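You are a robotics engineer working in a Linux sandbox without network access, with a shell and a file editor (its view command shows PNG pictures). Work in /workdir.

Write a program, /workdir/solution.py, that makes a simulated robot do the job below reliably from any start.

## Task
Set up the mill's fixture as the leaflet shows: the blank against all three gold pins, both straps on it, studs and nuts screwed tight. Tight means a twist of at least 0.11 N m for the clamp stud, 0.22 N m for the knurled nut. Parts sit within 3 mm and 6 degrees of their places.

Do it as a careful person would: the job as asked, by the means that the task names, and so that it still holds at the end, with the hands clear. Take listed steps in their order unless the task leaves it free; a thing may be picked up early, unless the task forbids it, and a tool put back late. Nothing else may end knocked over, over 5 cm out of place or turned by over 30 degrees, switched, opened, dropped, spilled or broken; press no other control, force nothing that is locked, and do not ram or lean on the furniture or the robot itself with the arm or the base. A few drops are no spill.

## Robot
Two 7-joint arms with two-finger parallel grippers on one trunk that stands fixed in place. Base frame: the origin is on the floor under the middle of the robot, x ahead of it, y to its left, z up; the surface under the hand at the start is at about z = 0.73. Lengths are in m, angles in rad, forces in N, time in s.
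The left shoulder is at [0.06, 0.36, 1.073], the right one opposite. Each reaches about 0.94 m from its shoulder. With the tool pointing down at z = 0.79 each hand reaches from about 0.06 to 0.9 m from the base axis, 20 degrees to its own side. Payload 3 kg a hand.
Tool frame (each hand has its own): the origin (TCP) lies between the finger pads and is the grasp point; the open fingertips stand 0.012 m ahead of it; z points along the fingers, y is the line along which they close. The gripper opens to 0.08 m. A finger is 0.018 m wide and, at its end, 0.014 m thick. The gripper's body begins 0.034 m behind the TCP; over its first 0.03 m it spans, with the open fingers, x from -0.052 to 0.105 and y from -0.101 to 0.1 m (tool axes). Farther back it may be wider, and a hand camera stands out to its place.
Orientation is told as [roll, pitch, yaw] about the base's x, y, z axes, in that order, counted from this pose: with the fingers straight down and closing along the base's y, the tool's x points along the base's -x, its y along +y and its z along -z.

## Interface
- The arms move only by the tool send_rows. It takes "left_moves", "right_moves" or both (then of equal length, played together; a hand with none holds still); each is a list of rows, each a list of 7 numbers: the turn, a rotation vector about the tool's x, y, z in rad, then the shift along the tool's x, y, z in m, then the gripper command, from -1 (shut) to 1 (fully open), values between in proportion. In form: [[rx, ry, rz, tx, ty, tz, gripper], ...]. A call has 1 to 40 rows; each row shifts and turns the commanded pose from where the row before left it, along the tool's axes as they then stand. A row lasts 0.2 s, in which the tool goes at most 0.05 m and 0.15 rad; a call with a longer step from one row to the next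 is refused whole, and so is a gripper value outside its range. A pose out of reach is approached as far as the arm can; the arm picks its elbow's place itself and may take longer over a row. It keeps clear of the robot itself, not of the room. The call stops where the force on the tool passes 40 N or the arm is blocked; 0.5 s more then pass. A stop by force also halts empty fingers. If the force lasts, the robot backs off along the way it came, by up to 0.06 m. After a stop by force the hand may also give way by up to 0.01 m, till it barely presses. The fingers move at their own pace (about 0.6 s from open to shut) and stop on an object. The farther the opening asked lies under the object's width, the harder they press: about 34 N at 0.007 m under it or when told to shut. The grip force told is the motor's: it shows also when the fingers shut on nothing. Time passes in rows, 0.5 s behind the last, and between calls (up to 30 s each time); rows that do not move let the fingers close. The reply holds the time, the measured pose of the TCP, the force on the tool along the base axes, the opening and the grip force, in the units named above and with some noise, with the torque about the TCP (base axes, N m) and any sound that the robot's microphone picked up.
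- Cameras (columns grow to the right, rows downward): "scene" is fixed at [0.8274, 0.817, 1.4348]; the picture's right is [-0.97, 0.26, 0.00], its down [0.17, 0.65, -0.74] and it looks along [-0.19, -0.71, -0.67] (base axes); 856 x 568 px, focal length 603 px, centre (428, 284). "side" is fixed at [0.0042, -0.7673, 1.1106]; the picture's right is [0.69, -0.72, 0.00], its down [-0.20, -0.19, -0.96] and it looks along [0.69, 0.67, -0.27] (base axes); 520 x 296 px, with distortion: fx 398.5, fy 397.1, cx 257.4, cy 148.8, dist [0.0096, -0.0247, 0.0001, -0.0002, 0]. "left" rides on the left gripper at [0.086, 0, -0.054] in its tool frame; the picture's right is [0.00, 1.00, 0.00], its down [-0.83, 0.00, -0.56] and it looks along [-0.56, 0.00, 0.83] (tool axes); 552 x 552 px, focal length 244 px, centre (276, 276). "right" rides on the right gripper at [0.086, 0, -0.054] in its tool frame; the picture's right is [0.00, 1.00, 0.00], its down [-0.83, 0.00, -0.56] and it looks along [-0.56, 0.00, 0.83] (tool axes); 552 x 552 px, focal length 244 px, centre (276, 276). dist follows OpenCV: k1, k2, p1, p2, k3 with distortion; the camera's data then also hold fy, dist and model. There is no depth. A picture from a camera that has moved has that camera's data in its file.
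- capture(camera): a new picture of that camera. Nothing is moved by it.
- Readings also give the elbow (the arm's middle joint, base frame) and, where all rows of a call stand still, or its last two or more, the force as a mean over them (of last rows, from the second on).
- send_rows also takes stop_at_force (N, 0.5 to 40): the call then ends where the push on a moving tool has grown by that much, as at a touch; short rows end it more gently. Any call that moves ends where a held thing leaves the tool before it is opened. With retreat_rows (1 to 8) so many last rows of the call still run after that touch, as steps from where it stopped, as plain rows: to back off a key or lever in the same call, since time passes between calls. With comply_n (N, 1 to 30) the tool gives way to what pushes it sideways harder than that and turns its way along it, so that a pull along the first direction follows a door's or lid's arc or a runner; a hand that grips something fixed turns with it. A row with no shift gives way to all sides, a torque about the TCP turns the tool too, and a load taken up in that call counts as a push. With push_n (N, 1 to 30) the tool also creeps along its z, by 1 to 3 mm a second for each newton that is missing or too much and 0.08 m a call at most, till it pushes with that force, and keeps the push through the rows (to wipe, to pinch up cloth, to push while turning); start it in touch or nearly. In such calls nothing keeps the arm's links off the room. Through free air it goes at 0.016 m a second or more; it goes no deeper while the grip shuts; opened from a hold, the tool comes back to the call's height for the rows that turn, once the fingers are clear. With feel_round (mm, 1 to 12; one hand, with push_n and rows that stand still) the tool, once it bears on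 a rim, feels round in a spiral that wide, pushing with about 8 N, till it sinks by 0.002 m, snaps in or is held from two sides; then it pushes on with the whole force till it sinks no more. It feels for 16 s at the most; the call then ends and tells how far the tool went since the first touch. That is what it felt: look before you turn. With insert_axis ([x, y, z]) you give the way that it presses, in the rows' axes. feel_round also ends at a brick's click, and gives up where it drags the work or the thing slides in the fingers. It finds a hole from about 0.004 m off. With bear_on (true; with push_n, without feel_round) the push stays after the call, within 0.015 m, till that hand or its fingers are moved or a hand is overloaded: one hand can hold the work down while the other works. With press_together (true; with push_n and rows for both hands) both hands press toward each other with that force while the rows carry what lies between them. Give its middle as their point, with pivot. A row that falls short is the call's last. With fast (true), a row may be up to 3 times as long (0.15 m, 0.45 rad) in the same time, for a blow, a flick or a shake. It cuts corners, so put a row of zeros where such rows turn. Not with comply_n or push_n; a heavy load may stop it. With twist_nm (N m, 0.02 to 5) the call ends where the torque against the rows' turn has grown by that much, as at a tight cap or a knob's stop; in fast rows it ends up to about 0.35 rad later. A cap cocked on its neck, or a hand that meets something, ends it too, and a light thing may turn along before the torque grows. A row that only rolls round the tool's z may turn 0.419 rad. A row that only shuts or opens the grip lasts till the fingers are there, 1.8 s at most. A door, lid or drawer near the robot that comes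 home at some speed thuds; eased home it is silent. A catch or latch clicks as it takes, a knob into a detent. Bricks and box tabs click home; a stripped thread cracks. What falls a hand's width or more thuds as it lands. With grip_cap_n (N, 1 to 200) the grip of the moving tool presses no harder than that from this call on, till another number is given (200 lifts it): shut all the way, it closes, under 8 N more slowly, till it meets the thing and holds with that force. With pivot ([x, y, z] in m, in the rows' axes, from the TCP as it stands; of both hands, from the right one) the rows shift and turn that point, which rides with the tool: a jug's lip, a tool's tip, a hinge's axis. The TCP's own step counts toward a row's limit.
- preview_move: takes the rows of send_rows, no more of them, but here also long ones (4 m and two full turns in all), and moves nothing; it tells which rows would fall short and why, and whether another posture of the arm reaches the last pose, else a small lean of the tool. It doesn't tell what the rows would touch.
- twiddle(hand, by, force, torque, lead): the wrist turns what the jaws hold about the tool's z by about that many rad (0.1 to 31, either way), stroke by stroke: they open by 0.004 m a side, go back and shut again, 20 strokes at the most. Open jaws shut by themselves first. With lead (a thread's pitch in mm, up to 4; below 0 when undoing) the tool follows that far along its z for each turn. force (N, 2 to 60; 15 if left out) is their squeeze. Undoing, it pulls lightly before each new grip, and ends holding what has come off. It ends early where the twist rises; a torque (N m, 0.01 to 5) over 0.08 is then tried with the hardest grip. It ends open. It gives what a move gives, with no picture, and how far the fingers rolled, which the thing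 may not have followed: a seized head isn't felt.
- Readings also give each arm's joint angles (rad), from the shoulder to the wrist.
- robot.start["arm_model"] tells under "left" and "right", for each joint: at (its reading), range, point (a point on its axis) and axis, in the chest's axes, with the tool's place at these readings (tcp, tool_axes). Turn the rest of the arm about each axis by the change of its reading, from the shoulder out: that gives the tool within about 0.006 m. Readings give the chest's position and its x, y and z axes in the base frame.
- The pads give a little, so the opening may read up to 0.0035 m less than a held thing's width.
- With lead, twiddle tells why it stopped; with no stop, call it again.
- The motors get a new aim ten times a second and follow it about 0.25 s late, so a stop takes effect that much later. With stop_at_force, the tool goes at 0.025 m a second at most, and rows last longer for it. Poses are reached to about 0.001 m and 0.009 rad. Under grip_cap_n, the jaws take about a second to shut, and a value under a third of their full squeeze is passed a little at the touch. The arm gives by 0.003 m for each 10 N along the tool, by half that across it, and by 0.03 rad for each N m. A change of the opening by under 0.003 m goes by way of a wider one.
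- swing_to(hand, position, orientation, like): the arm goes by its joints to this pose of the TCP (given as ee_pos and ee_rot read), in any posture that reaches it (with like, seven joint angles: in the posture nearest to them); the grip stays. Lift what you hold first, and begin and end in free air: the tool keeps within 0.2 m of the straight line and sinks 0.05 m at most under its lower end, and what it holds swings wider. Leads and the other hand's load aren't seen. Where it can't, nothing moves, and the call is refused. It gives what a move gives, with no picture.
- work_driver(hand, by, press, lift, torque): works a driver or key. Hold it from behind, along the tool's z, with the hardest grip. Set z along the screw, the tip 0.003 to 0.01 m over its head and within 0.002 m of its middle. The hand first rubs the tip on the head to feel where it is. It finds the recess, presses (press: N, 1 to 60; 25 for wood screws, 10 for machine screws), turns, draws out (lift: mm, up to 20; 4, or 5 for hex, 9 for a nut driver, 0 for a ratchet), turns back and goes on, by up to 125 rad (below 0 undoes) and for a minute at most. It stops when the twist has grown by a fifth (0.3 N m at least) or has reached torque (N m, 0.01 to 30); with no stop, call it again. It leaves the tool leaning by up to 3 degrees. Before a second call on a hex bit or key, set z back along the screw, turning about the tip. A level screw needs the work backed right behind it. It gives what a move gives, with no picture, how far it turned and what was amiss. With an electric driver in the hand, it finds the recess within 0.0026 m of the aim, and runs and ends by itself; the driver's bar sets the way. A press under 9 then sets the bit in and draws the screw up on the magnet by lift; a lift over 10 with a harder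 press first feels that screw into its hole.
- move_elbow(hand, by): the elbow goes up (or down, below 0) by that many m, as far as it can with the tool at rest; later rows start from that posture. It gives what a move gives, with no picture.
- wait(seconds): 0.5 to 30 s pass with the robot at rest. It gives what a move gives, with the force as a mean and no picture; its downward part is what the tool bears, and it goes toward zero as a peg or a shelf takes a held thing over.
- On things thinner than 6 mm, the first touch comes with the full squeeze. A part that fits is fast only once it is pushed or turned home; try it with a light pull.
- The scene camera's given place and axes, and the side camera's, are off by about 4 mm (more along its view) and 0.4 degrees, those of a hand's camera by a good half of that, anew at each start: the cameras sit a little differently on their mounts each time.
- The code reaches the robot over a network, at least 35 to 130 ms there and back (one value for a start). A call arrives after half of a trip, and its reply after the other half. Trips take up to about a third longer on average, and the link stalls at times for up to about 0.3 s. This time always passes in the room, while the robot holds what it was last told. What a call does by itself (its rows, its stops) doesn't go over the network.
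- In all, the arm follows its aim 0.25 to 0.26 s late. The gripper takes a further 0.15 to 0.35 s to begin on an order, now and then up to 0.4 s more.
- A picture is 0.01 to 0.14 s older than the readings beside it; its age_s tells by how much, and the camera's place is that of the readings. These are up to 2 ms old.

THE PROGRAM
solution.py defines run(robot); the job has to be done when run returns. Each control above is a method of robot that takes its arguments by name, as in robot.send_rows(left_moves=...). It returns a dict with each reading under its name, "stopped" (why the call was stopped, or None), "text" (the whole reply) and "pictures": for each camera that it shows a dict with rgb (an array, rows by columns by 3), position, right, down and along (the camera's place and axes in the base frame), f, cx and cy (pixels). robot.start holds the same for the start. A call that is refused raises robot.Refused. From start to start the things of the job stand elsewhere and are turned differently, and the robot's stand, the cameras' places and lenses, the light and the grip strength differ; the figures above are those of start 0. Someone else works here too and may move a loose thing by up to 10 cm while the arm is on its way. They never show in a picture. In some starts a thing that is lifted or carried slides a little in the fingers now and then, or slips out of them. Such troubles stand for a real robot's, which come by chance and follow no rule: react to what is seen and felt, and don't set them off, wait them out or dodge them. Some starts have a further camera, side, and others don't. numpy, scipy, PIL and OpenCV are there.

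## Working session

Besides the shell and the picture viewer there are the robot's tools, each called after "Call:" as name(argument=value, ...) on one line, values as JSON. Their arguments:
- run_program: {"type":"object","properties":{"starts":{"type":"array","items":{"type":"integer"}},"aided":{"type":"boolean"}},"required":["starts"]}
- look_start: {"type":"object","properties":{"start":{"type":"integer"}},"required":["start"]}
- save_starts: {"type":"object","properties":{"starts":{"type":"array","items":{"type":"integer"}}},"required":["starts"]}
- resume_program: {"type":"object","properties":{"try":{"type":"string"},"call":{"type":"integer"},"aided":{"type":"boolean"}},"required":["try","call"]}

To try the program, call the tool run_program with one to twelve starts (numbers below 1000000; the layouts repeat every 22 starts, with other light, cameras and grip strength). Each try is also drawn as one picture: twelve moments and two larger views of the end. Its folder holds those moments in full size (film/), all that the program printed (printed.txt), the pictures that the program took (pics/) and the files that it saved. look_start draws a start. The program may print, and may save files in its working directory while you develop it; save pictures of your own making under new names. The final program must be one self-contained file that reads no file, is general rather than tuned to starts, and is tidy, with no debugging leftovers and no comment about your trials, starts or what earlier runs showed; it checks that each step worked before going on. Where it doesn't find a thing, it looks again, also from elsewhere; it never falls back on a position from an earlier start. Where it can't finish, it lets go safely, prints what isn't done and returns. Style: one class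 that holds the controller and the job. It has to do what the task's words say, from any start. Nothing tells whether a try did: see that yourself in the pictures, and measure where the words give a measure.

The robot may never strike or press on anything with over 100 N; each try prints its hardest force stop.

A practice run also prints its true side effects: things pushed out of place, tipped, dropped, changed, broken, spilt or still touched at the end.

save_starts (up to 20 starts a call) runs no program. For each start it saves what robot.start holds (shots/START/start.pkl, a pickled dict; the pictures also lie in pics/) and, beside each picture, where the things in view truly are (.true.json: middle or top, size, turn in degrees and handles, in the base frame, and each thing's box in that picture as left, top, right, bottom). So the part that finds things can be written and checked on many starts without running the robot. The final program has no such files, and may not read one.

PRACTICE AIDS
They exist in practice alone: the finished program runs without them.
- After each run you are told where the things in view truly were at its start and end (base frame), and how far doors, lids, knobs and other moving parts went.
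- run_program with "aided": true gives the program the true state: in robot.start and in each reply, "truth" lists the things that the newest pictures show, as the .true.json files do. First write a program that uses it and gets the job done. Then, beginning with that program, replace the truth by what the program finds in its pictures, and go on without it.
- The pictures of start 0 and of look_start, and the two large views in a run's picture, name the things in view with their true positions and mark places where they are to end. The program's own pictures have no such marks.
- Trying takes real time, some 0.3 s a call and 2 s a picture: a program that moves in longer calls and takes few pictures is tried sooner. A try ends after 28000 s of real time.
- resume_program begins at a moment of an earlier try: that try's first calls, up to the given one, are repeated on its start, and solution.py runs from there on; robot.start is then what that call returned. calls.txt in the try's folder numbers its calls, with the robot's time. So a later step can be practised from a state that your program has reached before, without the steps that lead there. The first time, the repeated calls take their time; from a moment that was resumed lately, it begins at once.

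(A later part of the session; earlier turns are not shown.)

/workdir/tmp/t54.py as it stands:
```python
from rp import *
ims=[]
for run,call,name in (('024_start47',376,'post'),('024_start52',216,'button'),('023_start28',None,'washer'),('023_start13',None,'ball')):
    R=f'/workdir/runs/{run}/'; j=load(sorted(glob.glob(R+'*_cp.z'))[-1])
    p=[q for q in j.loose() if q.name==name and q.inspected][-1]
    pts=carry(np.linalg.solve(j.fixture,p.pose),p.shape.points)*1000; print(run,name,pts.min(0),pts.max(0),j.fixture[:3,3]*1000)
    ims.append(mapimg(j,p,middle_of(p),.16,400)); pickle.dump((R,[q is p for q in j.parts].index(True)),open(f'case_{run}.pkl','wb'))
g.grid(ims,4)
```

View /workdir/tmp/a.png

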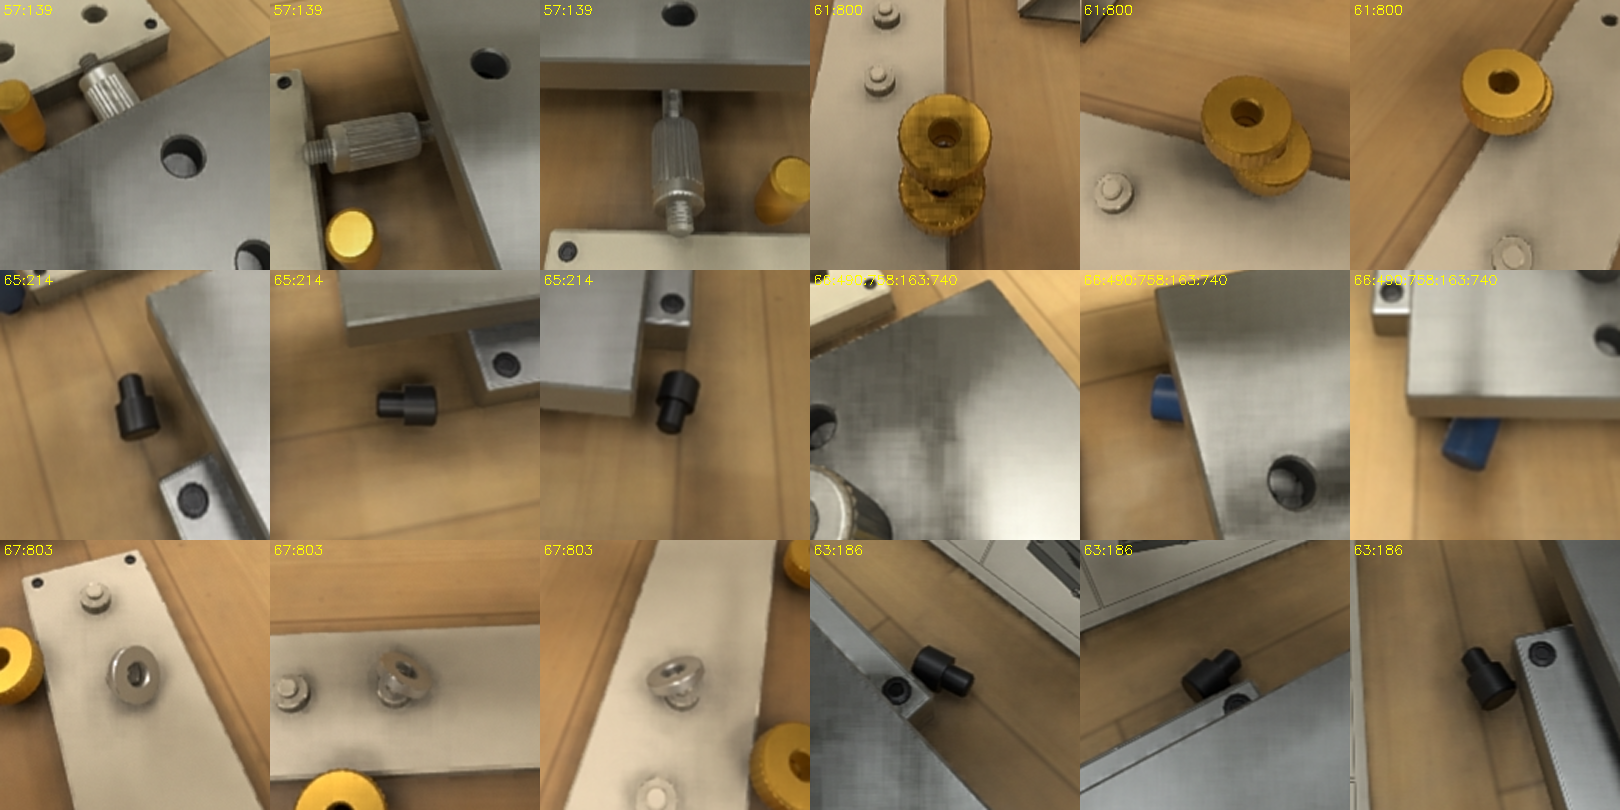

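```bash
cd /workdir/tmp; export OMP_NUM_THREADS=1 OPENBLAS_NUM_THREADS=1; W=190 ./L 025_start59 | awk '$1>=261 && $1<=325' | grep -v -E "search|lifted|down" | cut -c1-200;  W=140 ./L 025_start63 | awk '$1>=244' | grep -E "DRAG|inspect|gripped" | sed 's/np.float64//; s/array//' | head -12; rm case_*; sed -i "s/for run,call,name in (.*):$/for run,call,name in [a.split(':') for a in sys.argv[1:]]:/" t54.py; python t54.py 025_start57:0:stud 025_start65:0:button 025_start67:0:washer 025_start64:0:block
```

```text
261 572.4 placed button 1 edges [0.85 0.14 0.11] off [ 0.21 -0.23 -0.12] 0.00
261 572.4 MOVE button left final risk 1.10 grasp 0.58 18 [ 1.22 0. 28.89] tilts [10. 10.] from [690.23 0.81 777.77] to [650.81 128.5 777.77] shift [0. 0. 0.]
263 579.4 hover button score 0.56 moved [ 0.64 -0.64 0. ] 0.91
266 583.8 gripped 16.80 18 [-0.1, -0.1, -0.4] 26.70
269 589.6 held button edges 0.16 0.42 shift [-12.26 0. -2.27] turn 17.12 w 16.70 SLID
269 589.6 SET DOWN button [505. -60. 729.77]
271 594.1 held button edges 0.56 0.57 shift [-0.04 0.01 0.27] turn 0.16 w 16.70
274 597.0 touch -5.63 [-0.4 0.12] [-0.2, 0.0, -0.3]
282 614.7 inspect button [505. -60. 742.77] 0.05 -> 0.85 [513.67 -48.29 742.77] tilt 180 strays []
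282 614.7 MOVE button right relay risk 9.53 grasp 1.58 18 [-6.46 0. 10.73] tilts [38. 21.68] from [513.67 -48.29 755.77] to [ 502.22 -211.89 750.14] shift [0. 0. 0.]
285 630.0 hover button score 0.74 moved [-1.33 1.25 0. ] 1.83
288 634.4 gripped 16.60 18 [0.1, 0.0, -0.1] 25.40
291 640.6 held button edges 0.39 0.50 shift [-0.37 -0.01 -0.49] turn 0.01 w 16.60
292 640.6 .. send_rows {} | stops so far: 1, the hardest at 40 N stopped in row 1 (right hand): the force on the tool passed its limit at 40 N (the readings are from after the stop); the com
293 641.8 .. send_rows {} | stops so far: 2, the hardest at 44 N stopped in row 1 (right hand): the force on the tool passed its limit at 44 N (the readings are from after the stop); the com
294 642.9 .. send_rows {'stop_at_force': 4} | stops so far: 2, the hardest at 44 N STOP
294 643.8 touch 22.18 [4.27 1.32] [-0.2, 0.4, 0.8]
302 660.5 inspect button [ 492.5 -217.5 743.57] 0.05 -> 0.32 [ 498.87 -220.93 743.2 ] tilt 15 strays []
308 675.3 inspect button [ 492.5 -217.5 743.57] 0.16 -> 0.32 [ 504.14 -214.44 742.77] tilt 0 strays []
314 693.0 inspect button [ 504.14 -214.44 742.77] 0.05 -> 0.31 [ 497.68 -213.21 743.07] tilt 23 strays []
244 554.3 inspect button [733.1 -70.99 741. ] 0.05 -> 0.83 [733.22 -72.03 739.78] tilt 90 strays []
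244 554.3 DRAG button ('right', (11.67156140113076), 28, ([ 0., 20., 0.]), np.False_)
249 569.4 gripped 26.60 28 [0.5, -0.7, 0.2] 11.70
258 588.8 inspect button [734.27 -51.45 739.68] 0.05 -> 0.84 [733.78 -52.91 739.78] tilt 90 strays []
258 588.8 DRAG button ('right', (11.251929232856064), 28, ([ -0., -20., 0.]), np.False_)
263 604.5 gripped 27.40 28 [0.2, 0.1, 0.2] 12.00
272 622.9 inspect button [732.28 -71.62 741.18] 0.05 -> 0.83 [732.61 -73.08 739.75] tilt 90 strays []
272 622.9 DRAG button ('right', (11.465119005342281), 28, ([ 0., 20., 0.]), np.False_)
277 639.8 gripped 27.50 28 [0.2, -0.3, -0.1] 9.70
286 658.2 inspect button [732.77 -52.77 741.25] 0.05 -> 0.81 [732.48 -54.24 739.81] tilt 90 strays []
286 658.2 DRAG button ('right', (11.095820939812784), 28, ([ -0., -20., 0.]), np.False_)
291 675.6 gripped 27.20 28 [0.2, -0.2, 0.4] 9.90
025_start57 stud [-10.51 115.99 -60.  ] [ 11.58 199.07 -28.35] [714.5   30.03 790.39]
025_start65 button [-102.21  114.05  -60.  ] [-82.73 141.65 -42.43] [664.71 129.68 790.31]
025_start67 washer [ 141.83 -140.77  -60.  ] [ 167.81 -114.78  -55.  ] [ 615.12 -119.68  790.87]Traceback (most recent call last):
  File "/workdir/tmp/t54.py", line 5, in <module>
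    p=[q for q in j.loose() if q.name==name and q.inspected][-1]
      ~~~~~~~~~~~~~~~~~~~~~~~~~~~~~~~~~~~~~~~~~~~~~~~~~~~~~~^^^^
IndexError: list index out of range
```

View /workdir/tmp/a.png

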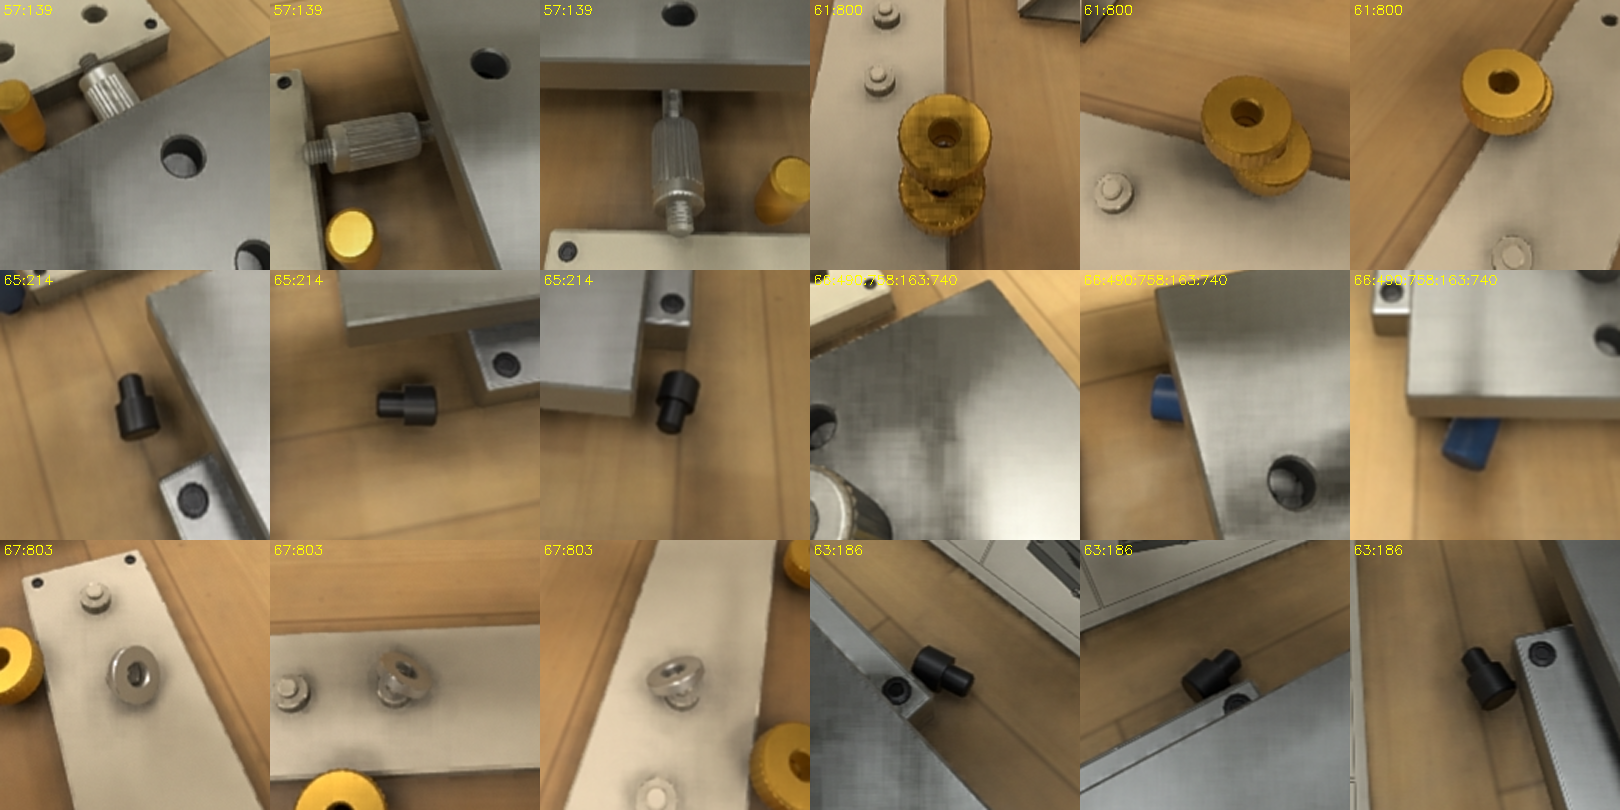

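```bash
cd /workdir; ls; wc -l src/*; ls tmp | head -100; cat dev/stress.txt
```

```text
dev
pics
runs
shots
solution.py
src
start0
tmp
   106 src/a2_kinds.py
   125 src/a_head.py
    99 src/b2_grasp.py
   163 src/b_hand.py
    99 src/c_cal.py
   365 src/d_see.py
   198 src/e_plan.py
   195 src/f_arm.py
   360 src/g_act.py
    92 src/h_job.py
  1802 total
L
_m.py
a.png
b.png
ba.py
ba2.py
build.py
cal.pkl
case_025_start57.pkl
case_025_start65.pkl
case_025_start67.pkl
col.pkl
ds.py
e.py
ed.py
fails.pkl
found0.pkl
found1.pkl
found10.pkl
found11.pkl
found12.pkl
found13.pkl
found14.pkl
found15.pkl
found16.pkl
found17.pkl
found18.pkl
found19.pkl
found2.pkl
found20.pkl
found21.pkl
found3.pkl
found4.pkl
found5.pkl
found6.pkl
found7.pkl
found8.pkl
found9.pkl
g.py
m1.py
maps0.pkl
maps1.pkl
maps10.pkl
maps11.pkl
maps12.pkl
maps13.pkl
maps14.pkl
maps15.pkl
maps16.pkl
maps17.pkl
maps18.pkl
maps19.pkl
maps2.pkl
maps20.pkl
maps21.pkl
maps3.pkl
maps4.pkl
maps5.pkl
maps6.pkl
maps7.pkl
maps8.pkl
maps9.pkl
mem.txt
mk.py
o1.txt
o2.txt
off.py
p1.py
p2.py
p3.py
rp.py
sc0.png
sc1.png
sc2.png
sc3.png
sc4.png
sc5.png
src_016
src_021
src_022
src_023
src_024
t1.py
t10.py
t11.py
t12.py
t13.py
t14.py
t15.py
t16.py
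t17.py
t18.py
t19.py
t2.py
t20.py
t21.py
t3.py
t30.py
t31.py
t32.py
0.3 2
```

```bash
cd /workdir; cat src/a_head* src/a2_kinds* src/b_hand*
```

```text
"""Sets up the milling fixture as its leaflet shows.

The hand cameras are calibrated on the fixture's holes, and the parts are found by fitting their
outlines to several pictures. Each part is then carried to its place, by way of a free spot on the
table where one grip cannot do it, and every step is checked by touch and by sight.
Lengths are in metres; the tables of shapes are in millimetres.
"""
import contextlib
import functools
import itertools
from types import SimpleNamespace as Record

import cv2
import numpy as np
from scipy.spatial.transform import Rotation
import sys; sys.path.insert(0, "/workdir/dev"); from dbg import *  #D

MM = 0.001
QUARTER = np.pi / 2
UP = np.array([0.0, 0.0, 1.0])
DOWN_POSE = np.diag([-1.0, 1.0, -1.0])
HANDS = ("left", "right")
SIDE = {"left": 1, "right": -1}
WOOD, GREY, BLACK, GOLD, BLUE, RED = 1, 2, 4, 8, 16, 32


def turn(x=0.0, y=0.0, z=0.0):
    """The matrix of a rotation vector."""
    return cv2.Rodrigues(np.array([x, y, z], float))[0]


def rotvec(matrix):
    return Rotation.from_matrix(matrix).as_rotvec()


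def frame(place=(0.0, 0.0, 0.0), axes=np.eye(3)):
    pose = np.eye(4)
    pose[:3, :3], pose[:3, 3] = axes, place
    return pose


def carry(pose, points):
    """Points of a frame, told in its parent's axes."""
    return points @ pose[:3, :3].T + pose[:3, 3]


def shifted(pose, shift):
    return frame(pose[:3, 3] + shift, pose[:3, :3])


def swung(pose, point, rotation):
    """A pose turned by a rotation vector about a point."""
    return frame(point, turn(*rotation)) @ shifted(pose, -point)


def line(start, goal, step):
    """Poses that lead straight from one to another in steps that a row can make."""
    shift, rotation = (goal - start)[:3, 3], rotvec(goal[:3, :3] @ start[:3, :3].T)
    count = int(max(np.linalg.norm(shift) / step, np.linalg.norm(rotation) / 0.13)) + 1
    return [frame(start[:3, 3] + share * shift, turn(*share * rotation) @ start[:3, :3])
            for share in np.arange(1, count + 1) / count]


def unit(vectors):
    return vectors / (np.linalg.norm(vectors, axis=-1, keepdims=True) + 1e-12)


def circle(radius, z, x=0.0, y=0.0, corners=24):
    angle = np.linspace(0, 2 * np.pi, corners, endpoint=False)
    return np.c_[x + radius * np.cos(angle), y + radius * np.sin(angle), np.full(corners, z)] * MM


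def oblong(x0, x1, y0, y1, z):
    return np.array([[x0, y0, z], [x1, y0, z], [x1, y1, z], [x0, y1, z]]) * MM


def along_edges(corners):
    """Points all along the edges of a polygon."""
    return np.linspace(corners, np.roll(corners, 1, axis=0), 24).reshape(-1, 3)


def shadow(points):
    """Points along the edge of the shadow that a thing casts straight down on z = 0."""
    return along_edges(points[cv2.convexHull(points[:, :2].astype(np.float32), returnPoints=False)[:, 0]]) * [1, 1, 0]


def piece(colour, *layers):
    """A convex body through level outlines, from the lowest to the highest."""
    return Record(colour=colour, points=np.vstack(layers), foot=layers[0], top=layers[-1])


def rod(colour, radius, z0, z1, x=0.0, y=0.0):
    return piece(colour, circle(radius, z0, x, y), circle(radius, z1, x, y))


def bevelled(colour, radius, z0, z1, bevel=0.7):
    return piece(colour, circle(radius - bevel, z0), circle(radius, z0 + bevel),
                 circle(radius, z1 - bevel), circle(radius - bevel, z1))


def spigot(colour, radius, length, x=0.0):
    return piece(colour, circle(0.62 * radius, 0, x), circle(radius, 2.7, x), circle(radius, length, x))


def box(colour, x0, x1, y0, y1, z0, z1):
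    return piece(colour, oblong(x0, x1, y0, y1, z0), oblong(x0, x1, y0, y1, z1))


def globe(colour, radius, z):
    return piece(colour, *(circle(radius * np.cos(a), z + radius * np.sin(a))
                           for a in np.linspace(-1.5, 1.5, 11)))


# The fixture's frame: x ahead, y to the left, the origin on the plate under the blank's middle.
PINS = [(33.6, 30), (33.6, -30), (16.3, 68.5)]
BUTTONS = [(0, -47.8), (14, 47.8), (-14, 47.8)]
STUDS = [(0, 93), (0, -93)]
POSTS = [(0, 127), (0, -127)]
BALL = (-52, 75)
BLOCK = (-52, -72)
PLATE_MARKS = ([(*p, 9.5) for p in PINS] + [(*p, 6.4) for p in BUTTONS + POSTS + [BALL]]
               + [(*p, 5.3) for p in STUDS] + [(-52, -60, 4.4), (-52, -84, 4.4)]
               + [(x, y, 5.0) for x in (60, -58) for y in (18, -18)])
PLATE_HEIGHT, UNDERCUT, TABLE_GUESS = 0.060, 0.032, 0.73
CAMERA_MOUNT = frame((0.086, 0, -0.0545), np.array([[0, -0.826, -0.563], [1, 0, 0], [0, -0.563, 0.826]]))
FIXTURE = [box(GREY, -96, 96, -96, 96, -60, -39), box(GREY, -108, -96, -26, -10, -60, -42),
           box(GREY, -75, 75, -150, 150, -24, 0)]
PLATE = Record(pieces=[], holes=[circle(r, 0, x, y) for x, y, r in PLATE_MARKS], middle=np.zeros(3))

UPRIGHT, INVERTED, LYING = turn(), turn(x=np.pi), turn(y=np.pi / 2)
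SIDEWAYS = [turn(x=np.pi / 2), turn(x=-np.pi / 2)]
PEG_RESTS = [UPRIGHT, LYING, INVERTED]
SLOTS = [np.vstack([circle(6, z, 7)[np.r_[18:24, 0:7]], circle(6, z, -7)[6:19]]) for z in (0, 14)]


def face(width, z0, z1, half=0, stations=(0, -5, 5), pose=np.eye(4), least=6, risk=0.0):
    """Where the fingers can close along y on a part: the patch they meet, and the least of it that holds."""
    return Record(width=width, z0=z0, z1=z1, half=half, stations=stations, pose=pose, least=least, risk=risk)


def kind(colour, pieces, rests, count, faces=(), folds=0, holes=()):
    """A sort of part, with its origin under its middle.

    rests: the ways it can lie; folds: its symmetry about z (0 for a round part).
    """
    points = np.vstack([body.points for body in pieces])
    return Record(colour=colour, pieces=pieces, rests=rests, count=count, faces=faces, folds=folds,
                  holes=holes, points=points, middle=(points.max(0) + points.min(0)) / 2)


KINDS = {
    "wide tray": kind(GREY, [box(GREY, -82, 82, -102, 102, 0, 20)], [UPRIGHT], 1, folds=2),
    "narrow tray": kind(GREY, [box(GREY, -34.5, 34.5, -122.5, 122.5, 0, 12),
                               *(rod(0, radius, z, z + 7, 1.5, y) for y in (93.5, 47.5)
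                                 for radius, z in ((8, 12), (4, 19)))], [UPRIGHT], 1, folds=2),
    "blank": kind(GREY, [box(GREY, -60, 60, -25, 25, 0, 28)], [UPRIGHT, SIDEWAYS[0], LYING], 1,
                  [face(50, 0, 28, 60, (0, -9, 9, -22, 22, -38, 38), least=8),
                   face(28, -25, 25, 60, (0, -30, 30), frame(14 * MM * UP, SIDEWAYS[0]), least=8)], folds=2),
    "strap": kind(BLACK, [piece(BLACK, oblong(-50, 50, -15, 15, 0), oblong(-50, 50, -15, 15, 6.5),
                                oblong(-28, 50, -15, 15, 14))], [UPRIGHT, INVERTED, *SIDEWAYS, LYING], 2,
                  [face(30, 0, 14, 48, (0, -16, 16, -32, 32)),
                   face(14, -15, 15, 48, (-20, 22), frame(7 * MM * UP, SIDEWAYS[0]), risk=0.5)],
                  folds=1, holes=SLOTS),
    "block": kind(RED, [spigot(0, 4, 10, -12), spigot(0, 4, 10, 12), box(RED, -21, 21, -11, 11, 10, 28),
                        box(GREY, -9, 9, -9, 9, 28, 32)],
                  [UPRIGHT, SIDEWAYS[0], LYING, INVERTED, turn(y=1)], 1,
                  [face(22, 10, 28, 21, (0, -12, 12)), face(42, 10, 28, 11, pose=frame(axes=turn(z=QUARTER)))],
                  folds=2),
    "nut": kind(GOLD, [bevelled(GOLD, 11, 0, 7), bevelled(GOLD, 17.1, 7, 21)],
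                [*PEG_RESTS, turn(y=0.55), turn(y=0.85), turn(y=1.15)], 2, [face(34, 7, 21, stations=[0])],
                holes=[circle(5.8, 0), circle(5.8, 21)]),
    "post": kind(BLUE, [spigot(BLUE, 5.5, 12), bevelled(BLUE, 9.8, 12, 54)], PEG_RESTS, 2, [face(20, 12, 54)]),
    "pin": kind(GOLD, [spigot(GOLD, 5.5, 12), bevelled(GOLD, 7.8, 12, 44, 1)], PEG_RESTS, 3, [face(16, 12, 43)]),
    "button": kind(BLACK, [spigot(BLACK, 5.5, 12), bevelled(BLACK, 8.8, 12, 26)], PEG_RESTS, 3, [face(18, 12, 26)]),
    "stud": kind(GREY, [spigot(0, 5, 10), rod(GREY, 10, 10, 45),
                        piece(GREY, circle(5, 45), circle(5, 82.5), circle(3.5, 84))], [UPRIGHT, LYING], 2,
                 [face(10, 55, 82, stations=[0]), face(20, 10, 45, stations=[0], risk=0.3)]),
    "ball": kind(GREY, [spigot(0, 5.5, 12), bevelled(GREY, 9, 12, 24.6), rod(0, 3.2, 24.6, 35), globe(GREY, 7.9, 42)],
                 [UPRIGHT, LYING], 1, [face(18, 12, 24), face(16, 38, 46, stations=[0], least=8, risk=1.0)]),
    "washer": kind(GREY, [bevelled(GREY, 13, 0, 5, 0.5)], [UPRIGHT], 2, [face(26, 0, 5, stations=[0], least=3)],
                   holes=[circle(6, 5)]),
}
PEGS = ("button", "pin", "post", "ball", "block")
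SHIFTABLE = ("blank", "strap")
SPIGOTS = {"stud": 10, "button": 12, "pin": 12, "post": 12, "ball": 12, "block": 10}

# The grip that slips at the seat, the knurl's width and the height to grip it at, and the torques to try.
SCREWS = {"stud": Record(clutch=16, width=20, knurl=50.5 * MM, torques=(0.2, 0.2, 0.17, 0.15)),
          "nut": Record(clutch=10, width=34, knurl=18 * MM, torques=(0.34, 0.34, 0.3, 0.27))}
LEAD, STROKE = 1.5 * MM, 5.7
PIN_PLAY = (0.55 * MM, 0.8 * MM)

# The leaflet's steps: the part, its place on the fixture, its yaw, and how deep it goes in or on.
STEPS = ([("stud", (*p, -10), 0, 10) for p in STUDS] + [("button", (*p, -12), 0, 12) for p in BUTTONS]
         + [("pin", (*p, -12), 0, 12) for p in PINS] + [("post", (*p, -12), 0, 12) for p in POSTS]
         + [("block", (*BLOCK, -10), QUARTER, 10), ("ball", (*BALL, -12), 0, 12),
            ("blank", (1.2, 1.1, 14), QUARTER, 18)]
         + [("strap", (*p, 42), QUARTER * np.sign(p[1]), 32) for p in STUDS]
         + [("washer", (*p, 56), 0, 18) for p in STUDS] + [("nut", (*p, 61), 0, 13) for p in STUDS])

# What is looked over before the blank, before each nut and at the end.
REVIEWS = {"blank": ("stud", *PEGS), "nut": SHIFTABLE, None: SHIFTABLE}

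CELL = 2.5 * MM
AREA = (0.32, 1.04, -0.70, 0.74)
GRID, BORDER = (288, 576), 40
LIKELY, CLEAR, SURE = 0.28, 0.45, 0.55

# Clearances round the hand, as (beside, above, the cost of falling short of them).
MARGINS = [(1.25 * MM, 0.2 * MM, np.inf), (2.5 * MM, 1.5 * MM, 1.0), (5 * MM, 3 * MM, 0.3), (10 * MM, 5 * MM, 0.1)]
TILTS = np.radians([side * angle for angle in (0, 10, 20, 30, 38, 45, 52, 60, 75, 90, 105, 117, 128, 142, 180)
                    for side in (1, -1)])
SPINS = 36
MID_ROLL, ROLL_SPAN = -0.785, 2.6
TAKING_GAP, LEAVING_GAP, TIGHT_GAP = 4, 2.5, 2
LIMITS = {"stud": dict(tilt=0), "nut": dict(tilt=0), "washer": dict(drop=7 * MM, push=8),
          "blank": dict(offset=0, shift=np.array([-3.5, -3.5, 0]) * MM), **{name: dict(push=14) for name in PEGS}}
DETOUR = 1.2

# Further ways to set a part down for a new grip: its rest, and a pose from which it may fall into that.
TURNOVERS = {**{name: [(LYING, turn(y=2.1))] for name in PEGS},
             "block": [(LYING, turn(y=1.83)), (SIDEWAYS[0], turn(x=2.0)), (INVERTED, None)],
             "nut": [(LYING, turn(y=1.83)), (UPRIGHT, UPRIGHT)],
             "strap": [(LYING, None), (INVERTED, None), (SIDEWAYS[1], None)],
             "stud": [(LYING, None)], "blank": [(LYING, None)], "washer": []}
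HOVER = 0.055
PARKED = [-0.4, -0.55, 0, 2.65, 0, 1.0, -0.4]

# The underside of the wrist and the forearm: bowls, each so far back from the wrist and so far to its left.
BOWL = np.vstack([circle(65 * np.sin(a), -65 * np.cos(a), corners=12) for a in (0.3, 0.7, 1.1, 1.5)])
BOWLS = [(0, 0), (0, 0.085), (0.09, 0), (0.09, 0.07), (0.18, 0.02)]


def hand_boxes(width):
    """The gripper as boxes (x0, x1, y0, y1, z0, z1 in the tool's frame) at an opening in mm."""
    finger = [(-9, 9, 0, 14, -9, 12), (-10, 10, 7, 20, -18, -9), (-11, 11, 10, 26, -34, -18)]
    boxes = [(x0, x1, *sorted((side * (width / 2 + y0), side * (width / 2 + y1))), z0, z1)
             for x0, x1, y0, y1, z0, z1 in finger for side in (1, -1)]
    return boxes + [(-19, 19, -102, 102, -48, -34), (-25, 25, -104, 104, -66, -48),
                    (-32, 32, -104, 104, -100, -66), (-53, -30, -17, 17, -89, -46),
                    (72, 95, -16, 16, -88, -48), (95, 109, -16, 16, -88, -56), (30, 75, -6, 6, -92, -68),
                    (-60, 60, -60, 60, -150, -108), (-48, 48, -48, 48, -215, -150)]


def project(view, points):
    """Pixel positions (column, row) of points, and their depths."""
    local = (points - view.place) @ view.axes
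    depth = np.maximum(local[..., 2], 0.01)
    return local[..., :2] * (view.f / depth)[..., None] + view.centre, depth


def on_level(view, pixels, z):
    """Where the rays through pixels meet the level z."""
    rays = np.c_[(pixels - view.centre) / view.f, np.ones(len(pixels))] @ view.axes.T
    return view.place + rays * ((z - view.place[2]) / np.minimum(rays[:, 2], -0.05))[:, None]


def sample(image, pixels, smooth=False, outside=0):
    """An image's values at pixel positions, given as rows x columns x 2."""
    return cv2.remap(image, pixels.astype(np.float32), None,
                     cv2.INTER_LINEAR if smooth else cv2.INTER_NEAREST,
                     borderMode=cv2.BORDER_CONSTANT, borderValue=outside)


def paint(image, pixels, value):
    """Fills the convex hull of pixel positions."""
    hull = cv2.convexHull(np.round(np.clip(pixels, -4000, 4000) * 8).astype(np.int32))
    cv2.fillConvexPoly(image, hull, value, shift=3)


def disc(radius):
    return cv2.getStructuringElement(cv2.MORPH_ELLIPSE, (2 * round(radius) + 1,) * 2)


def slopes(view, points, normals):
    """How many pixels each point moves along its normal in the picture for a metre in the room."""
    pixels, depth = project(view, points)
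    along = ((pixels - view.centre) * normals).sum(1) / view.f
    return (np.c_[normals, -along] * (view.f / depth)[:, None]) @ view.axes.T


def robust_step(jacobian, gaps, weights, stiffness, pull, scale):
    """A Gauss-Newton step that discounts outliers; stiffness and pull tell what is known before."""
    step = np.zeros(jacobian.shape[1])
    for width in (4 * scale, 2 * scale, scale, scale):
        w = weights / (1 + ((gaps - jacobian @ step) / width) ** 2)
        step = np.linalg.solve(jacobian.T @ (jacobian * w[:, None]) + stiffness,
                               jacobian.T @ (w * gaps) + stiffness @ pull)
    return step


def find_edges(view, points, normals, reach, colours=None):
    """How far along its normal each outline point's edge lies in the picture, and how sure that is."""
    steps = np.arange(-reach - 2, reach + 2.01, 0.5)
    lines = project(view, points)[0][:, None] + normals[:, None] * steps[:, None]
    values = sample(view.rgb, lines, True).astype(np.float32)
    change = np.linalg.norm(values[:, 2:] - values[:, :-2], axis=2)
    change /= np.sqrt(values[:, 1:-1].mean(2) + 10)
    middle = change[:, 3:-3]
    merit = np.sqrt(middle) * (middle >= change[:, 2:-4]) * (middle >= change[:, 4:-2])
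    merit *= np.exp(-0.5 * (steps[4:-4] / reach) ** 2)
    if colours is not None:
        own = ((sample(view.labels, lines) & colours[:, None]) > 0).astype(np.float32)
        merit *= 1 + (own[:, :-8] + own[:, 1:-7] - own[:, 7:-1] - own[:, 8:]).clip(-0.5, 2)
    rows, best = np.arange(len(points)), merit.argmax(1)
    before, peak, after = (change[rows, best + k] for k in (2, 3, 4))
    offset = 0.25 * (after - before) / np.maximum(2 * peak - before - after, 1e-3)
    return steps[best + 4] + offset.clip(-0.5, 0.5), (merit[rows, best] > 0) * peak ** 2 / (peak ** 2 + 1)


def edge_field(rgb):
    """At each pixel the direction of the edge, as a doubled angle, weighted by how clear it is."""
    image = np.sqrt(cv2.GaussianBlur(rgb.astype(np.float32), (0, 0), 0.7) + 10)
    dx, dy = cv2.Sobel(image, -1, 1, 0), cv2.Sobel(image, -1, 0, 1)
    xx, yy, xy = (np.einsum("ijk,ijk->ij", a, b) for a, b in ((dx, dx), (dy, dy), (dx, dy)))
    field = np.dstack([xx - yy, 2 * xy]) / (xx + yy + 5)[..., None]
    return np.round(cv2.GaussianBlur(field, (0, 0), 0.7) * 127).astype(np.int8)


def trace(view, loop, spacing):
    """Evenly spaced points on a convex loop, their pixels, and their outward normals in the picture."""
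    loop = np.vstack([loop, loop[:1]])
    pixels = project(view, loop)[0]
    sides = pixels[1:] - pixels[:-1]
    lengths = np.hypot(*sides.T) + 1e-6
    ends = np.cumsum(lengths)
    count = int(min(max(ends[-1] / spacing, 8), 90))
    at = (np.arange(count) + 0.5) * (ends[-1] / count)
    side = np.searchsorted(ends, at)
    back = ((ends[side] - at) / lengths[side])[:, None]
    normals = sides[:, ::-1] / lengths[:, None] * [1, -1]
    normals *= np.sign((normals * pixels[1:] * lengths[:, None]).sum())
    return Record(points=loop[side + 1] + (loop[side] - loop[side + 1]) * back,
                  pixels=pixels[side + 1] - sides[side] * back, normals=normals[side],
                  fence=normals, limits=(normals * pixels[1:]).sum(1))


def outline(view, shape, pose, spacing=3):
    """The edges that a part shows to a camera: points, normals, colours within and weights."""
    eye = (view.place - pose[:3, 3]) @ pose[:3, :3]
    hulls = []
    for body in shape.pieces:
        points = carry(pose, body.points)
        order = cv2.convexHull(project(view, points)[0].astype(np.float32), returnPoints=False)
        hulls.append(trace(view, points[order[:, 0]], spacing))
    loops = [(trace(view, carry(pose, hole), spacing), None, 0, 0.8) for hole in shape.holes
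             if (eye[2] > hole[0, 2]) == (hole[0, 2] >= shape.middle[2])]
    for body, hull in zip(shape.pieces, hulls):
        loops.append((hull, body, body.colour, 1.0 if body.colour else 0.5))
        above = eye[2] > body.top[0, 2]
        if len(body.points) < 100 and (above or eye[2] < body.foot[0, 2]):
            loops.append((trace(view, carry(pose, body.top if above else body.foot), spacing), body, 0, 0.4))
    rows = []
    for loop, body, colour, weight in loops:
        row = np.empty((len(loop.points), 7))
        row[:, :3], row[:, 3:5], row[:, 5], row[:, 6] = loop.points, loop.normals, colour, weight
        for other, around in zip(shape.pieces, hulls):
            if body is not None and other is not body:
                within = (loop.pixels @ around.fence.T - around.limits).max(1) < 0.7
                in_front = (eye[2] > other.foot[0, 2] if other.foot[0, 2] > body.foot[0, 2]
                            else eye[2] < other.top[0, 2])
                row[within, 6] *= 0 if in_front else 0.5
        rows.append(row[row[:, 6] > 0])
    rows = np.vstack(rows)
    return rows[:, :3], rows[:, 3:5], rows[:, 5].astype(np.uint8), rows[:, 6]


def colour_spots(shape, axes):
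    """Points on the upper side of a part turned by axes, which show its colour from all around."""
    spots = []
    for body in shape.pieces:
        if body.colour == shape.colour:
            points = body.points @ axes.T
            middle = (points.max(0) + points.min(0)) / 2
            upper = points[points[:, 2] > middle[2] + 0.4 * (points[:, 2].max() - middle[2])]
            upper = middle + (upper[::-(-len(upper) // 7)] - middle) * [0.7, 0.7, 0.9]
            spots += [upper, middle + (upper - middle) * [0.75, 0.75, 1]]
    return np.vstack(spots)


def settled(shape, pose):
    """The pose with a small lean taken out, or None if the part leans clearly."""
    axes = pose[:3, :3]
    if shape.folds:
        nearest = axes[:, np.abs(axes[2]).argmax()]
        lean, limit = np.cross(nearest * np.sign(nearest[2]), UP), 0.055
    elif abs(axes[2, 2]) > 0.7:
        lean, limit = np.cross(axes[:, 2] * np.sign(axes[2, 2]), UP), 0.13
    else:
        lean, limit = np.cross(axes[:, 2], unit(axes[:, 2] * [1, 1, 0])), 0.13
    if np.linalg.norm(lean) > limit:
        return None
    axes = turn(*lean) @ axes
    return frame(carry(pose, shape.middle) - axes @ shape.middle, axes)
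```

```bash
cd /workdir; cat src/b2_grasp* src/c_cal*
```

```text
@functools.cache
def hand_points(width):
    """Points on the gripper's skin at an opening in mm; all but the fingers are taken a little larger."""
    boxes = np.array(hand_boxes(width), float).reshape(-1, 3, 2)
    boxes[6:] += [-2, 2]
    points = []
    for index, bounds in enumerate(boxes):
        spacing = 7 if index < 6 else 11 if bounds[2, 1] > -60 else 20
        ticks = [np.linspace(low, high, int(np.ceil((high - low) / spacing)) + 1) for low, high in bounds]
        grid = np.stack(np.meshgrid(*ticks), -1).reshape(-1, 1, 3)
        buried = ((grid > boxes[..., 0]) & (grid < boxes[..., 1])).all(2).any(1)
        points.append(grid[~buried & (grid[:, 0, 2] > bounds[2, 0] - (index < 6)), 0])
    return np.vstack(points) * MM


@functools.cache
def grasps_of(name):
    """The ways to hold a sort of part: tool poses in its frame, each with its width and its risk."""
    shape, grasps = KINDS[name], {}
    low, high = shape.points.min(0) - MM, shape.points.max(0) + MM
    for face in shape.faces:
        span = face.z1 - face.z0
        patch = np.mgrid[-face.half:face.half + 0.1, 0:1, face.z0 + 0.5:face.z1].reshape(3, -1).T * MM
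        body = hand_points(face.width)[hand_points(face.width)[:, 2] < -31 * MM]
        heights = np.linspace(face.z0 + min(7, span / 2), face.z1 - min(4, span / 2), 2 + span // 14)
        for tilt, x, z, depth, flip in itertools.product(TILTS, face.stations, heights, (0, 4, 7, 10.5),
                                                         (0, np.pi) if shape.folds == 1 else (0,)):
            axes = turn(y=tilt) @ DOWN_POSE @ turn(z=flip)
            tcp = np.array([x, 0, z]) * MM - axes[:, 2] * depth * MM
            on_pad = (patch - tcp) @ axes / MM
            contact = ((np.abs(on_pad[:, 0]) < 8.5) & (np.abs(on_pad[:, 2] - 1.5) < 9.7)).sum()
            contact /= 17 if face.half else 1
            pose = face.pose @ frame(tcp, axes)
            points = carry(pose, body)
            if contact >= face.least and not ((points > low) & (points < high)).all(1).any():
                risk = (face.risk + 1.2 * min(abs(tilt), 1) + 1.5 * max(1 - contact / min(14, span), 0) ** 2
                        + abs(x) / (face.half or 15) + 0.01 * abs(on_pad[:, 2].mean()))
                grasps[face.width, tilt, flip, *np.round(tcp / (2 * MM))] = Record(
                    pose=pose, width=face.width, risk=risk, tilt=abs(tilt), offset=abs(x), rough=False)
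    return list(grasps.values())


def pinches_of(part):
    """Rough grips with the fingertips on any bit of a part as it lies, good enough to drag it."""
    rings = [ring for body in part.shape.pieces for ring in np.linspace(body.foot, body.top, 12)]
    skin = carry(part.pose, np.vstack([ring if len(ring) > 4 else along_edges(ring) for ring in rings]))
    bottom, top, pinches = skin[:, 2].min(), skin[:, 2].max(), []
    heights = sorted({max(z, bottom + MM) for z in (top - 0.04, (bottom + top) / 2 - 5 * MM, top - 0.012)})
    for yaw, tilt in itertools.product(np.linspace(0, 2 * np.pi, 24, endpoint=False), np.linspace(-0.9, 0.9, 11)):
        ahead, axes = turn(z=yaw)[:, 0], turn(z=yaw) @ turn(y=tilt) @ DOWN_POSE
        tip, reach = axes @ [0, 0, 12.3 * MM] - 9 * MM * abs(np.sin(tilt)) * UP, skin @ ahead
        for along, z in itertools.product(np.linspace(reach.min() - 3 * MM, reach.max() + 3 * MM, 9), heights):
            tcp = along * ahead + z * UP - tip
            near = (skin - tcp) @ axes / MM
            near = near[(np.abs(near[:, 0]) < 9) & (np.abs(near[:, 2] - 1.5) < 10.5)]
            if len(near) < 10 or np.ptp(near, axis=0).min() < 2.8 or np.ptp(near[:, 1]) > 80 - 2 * TAKING_GAP:
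                continue
            low, high = near[:, 1].min(), near[:, 1].max()
            sides = np.array([near[np.abs(near[:, 1] - y) < 1].mean(0)[::2] for y in (low, high)])
            askew, edgy = np.linalg.norm(sides[0] - sides[1]), np.abs(sides - (0, 1.5)).max()
            pose = frame(tcp + axes[:, 1] * (low + high) / 2 * MM, axes)
            pinches.append(Record(pose=np.linalg.solve(part.pose, pose), width=2 * round((high - low) / 2),
                                  risk=abs(tilt) + (high - low) / 15 + askew / 4 + 2 * (edgy / 9) ** 4
                                  + abs(along - reach.mean()) / 0.03 + 60 * (z - heights[0]),
                                  tilt=0, offset=0, rough=True))
    return pinches


def middle_of(part):
    return carry(part.pose, part.shape.middle)


def apart(shape, pose, other):
    """How far any point of a part moves from one pose to another."""
    return np.linalg.norm(carry(pose, shape.points) - carry(other, shape.points), axis=1).max()


def spun(pose, count):
    """A pose turned about its own z in so many equal steps."""
    return np.array([pose @ frame(axes=turn(z=2 * np.pi * step / count)) for step in range(count)])


def resting(shape, axes):
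    """The pose of a part, turned by axes, that lies on z = 0 with its middle over the origin."""
    return frame(-(axes @ shape.middle) - UP * ((shape.points - shape.middle) @ axes[2]).min(), axes)


def station(poses, **traits):
    """A place where a hand takes or leaves a part, with all the poses that are alike there."""
    usual = dict(final=False, tilt=np.inf, offset=np.inf, risk=0, depth=0, push=4, drop=0, gap=TAKING_GAP,
                 shift=np.zeros(3), misses=(), settled=None)
    return Record(poses=poses, **usual | traits)


def let_fall(place, **traits):
    """A station at which a part is let go a little above its rest, which leaves room for a slanting hand."""
    return Record(**vars(place) | dict(drop=5 * MM, risk=place.risk + 0.8, settled=place) | traits)


class FixtureJob:
    def __init__(self, robot):
        self.robot, self.state = robot, robot.start
        self.shoulder = {hand: np.add(robot.start["arm_model"][hand]["point"][0], robot.start["chest position"])
                         for hand in HANDS}
        self.aim = {hand: self.tool(hand) for hand in HANDS}
        self.doubt = {hand: np.ones(2) for hand in HANDS}
        self.opening = dict.fromkeys(HANDS, 80)
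        self.mount = {hand: np.eye(4) for hand in HANDS}
        self.plate, self.gains = {}, {}
        self.table, self.fixture, self.active, self.carrying = TABLE_GUESS, None, None, None
        self.bench, self.covered, self.clutter = None, None, np.zeros(GRID, np.float32)
        self.first_views = []
        self.parts = [Record(name=name, shape=shape, pose=None, origin=None, score=0, goal=None, inspected=False,
                             misses=[]) for name, shape in KINDS.items() for _ in range(shape.count)]

    # Cameras

    def make_view(self, hand, picture, width):
        view = Record(hand=hand, rgb=np.ascontiguousarray(picture["rgb"]), f=picture["f"], width=width,
                      centre=np.array([picture["cx"], picture["cy"]]) - 0.5,
                      told=frame(picture["position"],
                                 np.c_[picture["right"], picture["down"], picture["along"]]))
        self.aim_view(view)
        self.mask_hand(view)
        return view

    def aim_view(self, view):
        pose = view.told @ self.mount[view.hand]
        view.place, view.axes = pose[:3, 3], pose[:3, :3]

    def mask_hand(self, view):
        """Marks the pixels that show the gripper itself."""
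        tool = view.told @ np.linalg.inv(CAMERA_MOUNT)
        view.cover = np.zeros(view.rgb.shape[:2], np.uint8)
        for bounds in hand_boxes(view.width / MM)[:8]:
            paint(view.cover, project(view, carry(tool, box(0, *bounds).points))[0], 255)
        view.cover = cv2.dilate(view.cover, np.ones((7, 7), np.uint8))

    @staticmethod
    def gold_rings(view, level):
        """The pixels of the three gold rings, in the order of PINS, or None."""
        rgb = cv2.GaussianBlur(view.rgb, (0, 0), 0.6).astype(np.float32) + 10
        yellow = np.clip(128 + 100 * np.log(rgb[..., 1] / rgb[..., 2]), 0, 255).astype(np.uint8)
        stands_out = (yellow.astype(int) - cv2.medianBlur(yellow, 41) > 18) & (view.cover == 0)
        rings = []
        for contour in cv2.findContours(stands_out.astype(np.uint8), cv2.RETR_EXTERNAL,
                                        cv2.CHAIN_APPROX_NONE)[0]:
            if 20 < len(contour) < 200:
                rim = on_level(view, contour[:, 0].astype(float), level)
                middle = (rim.max(0) + rim.min(0)) / 2
                radii = np.linalg.norm(rim - middle, axis=1)
                if 7.5 * MM < radii.mean() < 11.5 * MM and radii.std() < 1.2 * MM:
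                    rings.append(middle)
        model = np.array(PINS) @ [MM, MM * 1j]
        model -= model.mean()
        for trio in itertools.permutations(rings[:12], 3):
            seen = np.array(trio) @ [1, 1j, 0]
            seen -= seen.mean()
            likeness = np.vdot(model, seen) / np.vdot(model, model)
            if abs(abs(likeness) - 1) < 0.12 and np.abs(model * likeness - seen).max() < 2.5 * MM:
                return np.array(trio), np.angle(likeness)
        return None

    def calibrate(self, hand, views):
        """Fits the camera's mount and the plate's pose to the plate's marks; tells the misfit."""
        found = [(view, rings) for view in views if (rings := self.gold_rings(view, self.table + PLATE_HEIGHT))]
        if len(found) < 3:
            return np.inf
        pins = np.c_[PINS, np.zeros(3)] * MM
        axes = turn(z=found[-1][1][1])
        plate = frame(found[-1][1][0].mean(0) - axes @ pins.mean(0), axes)
        seen_rings = [(view, project(view, rings[0])[0]) for view, rings in found]
        stiffness = np.diag(np.repeat([0.1, 0.1, 0.005, 0.008], 3) ** -2.0)
        for reach in (0, 0, 0, 2.5, 2, 1.5, 1.5):
            rows = []
            for view, pixels in seen_rings if reach == 0 else [(view, None) for view in views]:
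                if reach == 0:
                    points, normals = carry(plate, pins).repeat(2, 0), np.tile(np.eye(2), (3, 1))
                    gaps, weights = (pixels - project(view, points[::2])[0]).ravel(), np.full(6, 4.0)
                else:
                    points, normals, _, _ = outline(view, PLATE, plate, 2)
                    at, depth = project(view, points)
                    gaps, weights = find_edges(view, points, normals, reach)
                    weights *= (sample(view.cover, at[None], outside=255)[0] == 0) * (depth < 0.3)
                slope = slopes(view, points, normals)
                rows.append(np.c_[slope, np.cross(points - plate[:3, 3], slope), -slope @ view.axes,
                                  -np.cross(points - view.place, slope) @ view.axes, gaps, weights])
            rows, mount = np.vstack(rows), self.mount[hand]
            pull = np.r_[np.zeros(6), -mount[:3, 3], -rotvec(mount[:3, :3])]
            step = robust_step(rows[:, :12], rows[:, 12], rows[:, 13], stiffness, pull, 0.5 if reach else 3)
            plate = frame(plate[:3, 3] + step[:3], turn(*step[3:6]) @ plate[:3, :3])
            self.mount[hand] = mount @ frame(step[6:9], turn(*step[9:]))
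            for view in views:
                self.aim_view(view)
        self.plate[hand] = frame(plate[:3, 3], turn(z=rotvec(plate[:3, :3])[2]))
        return np.median(np.abs(rows[rows[:, 13] > 0.5, 12]))
```

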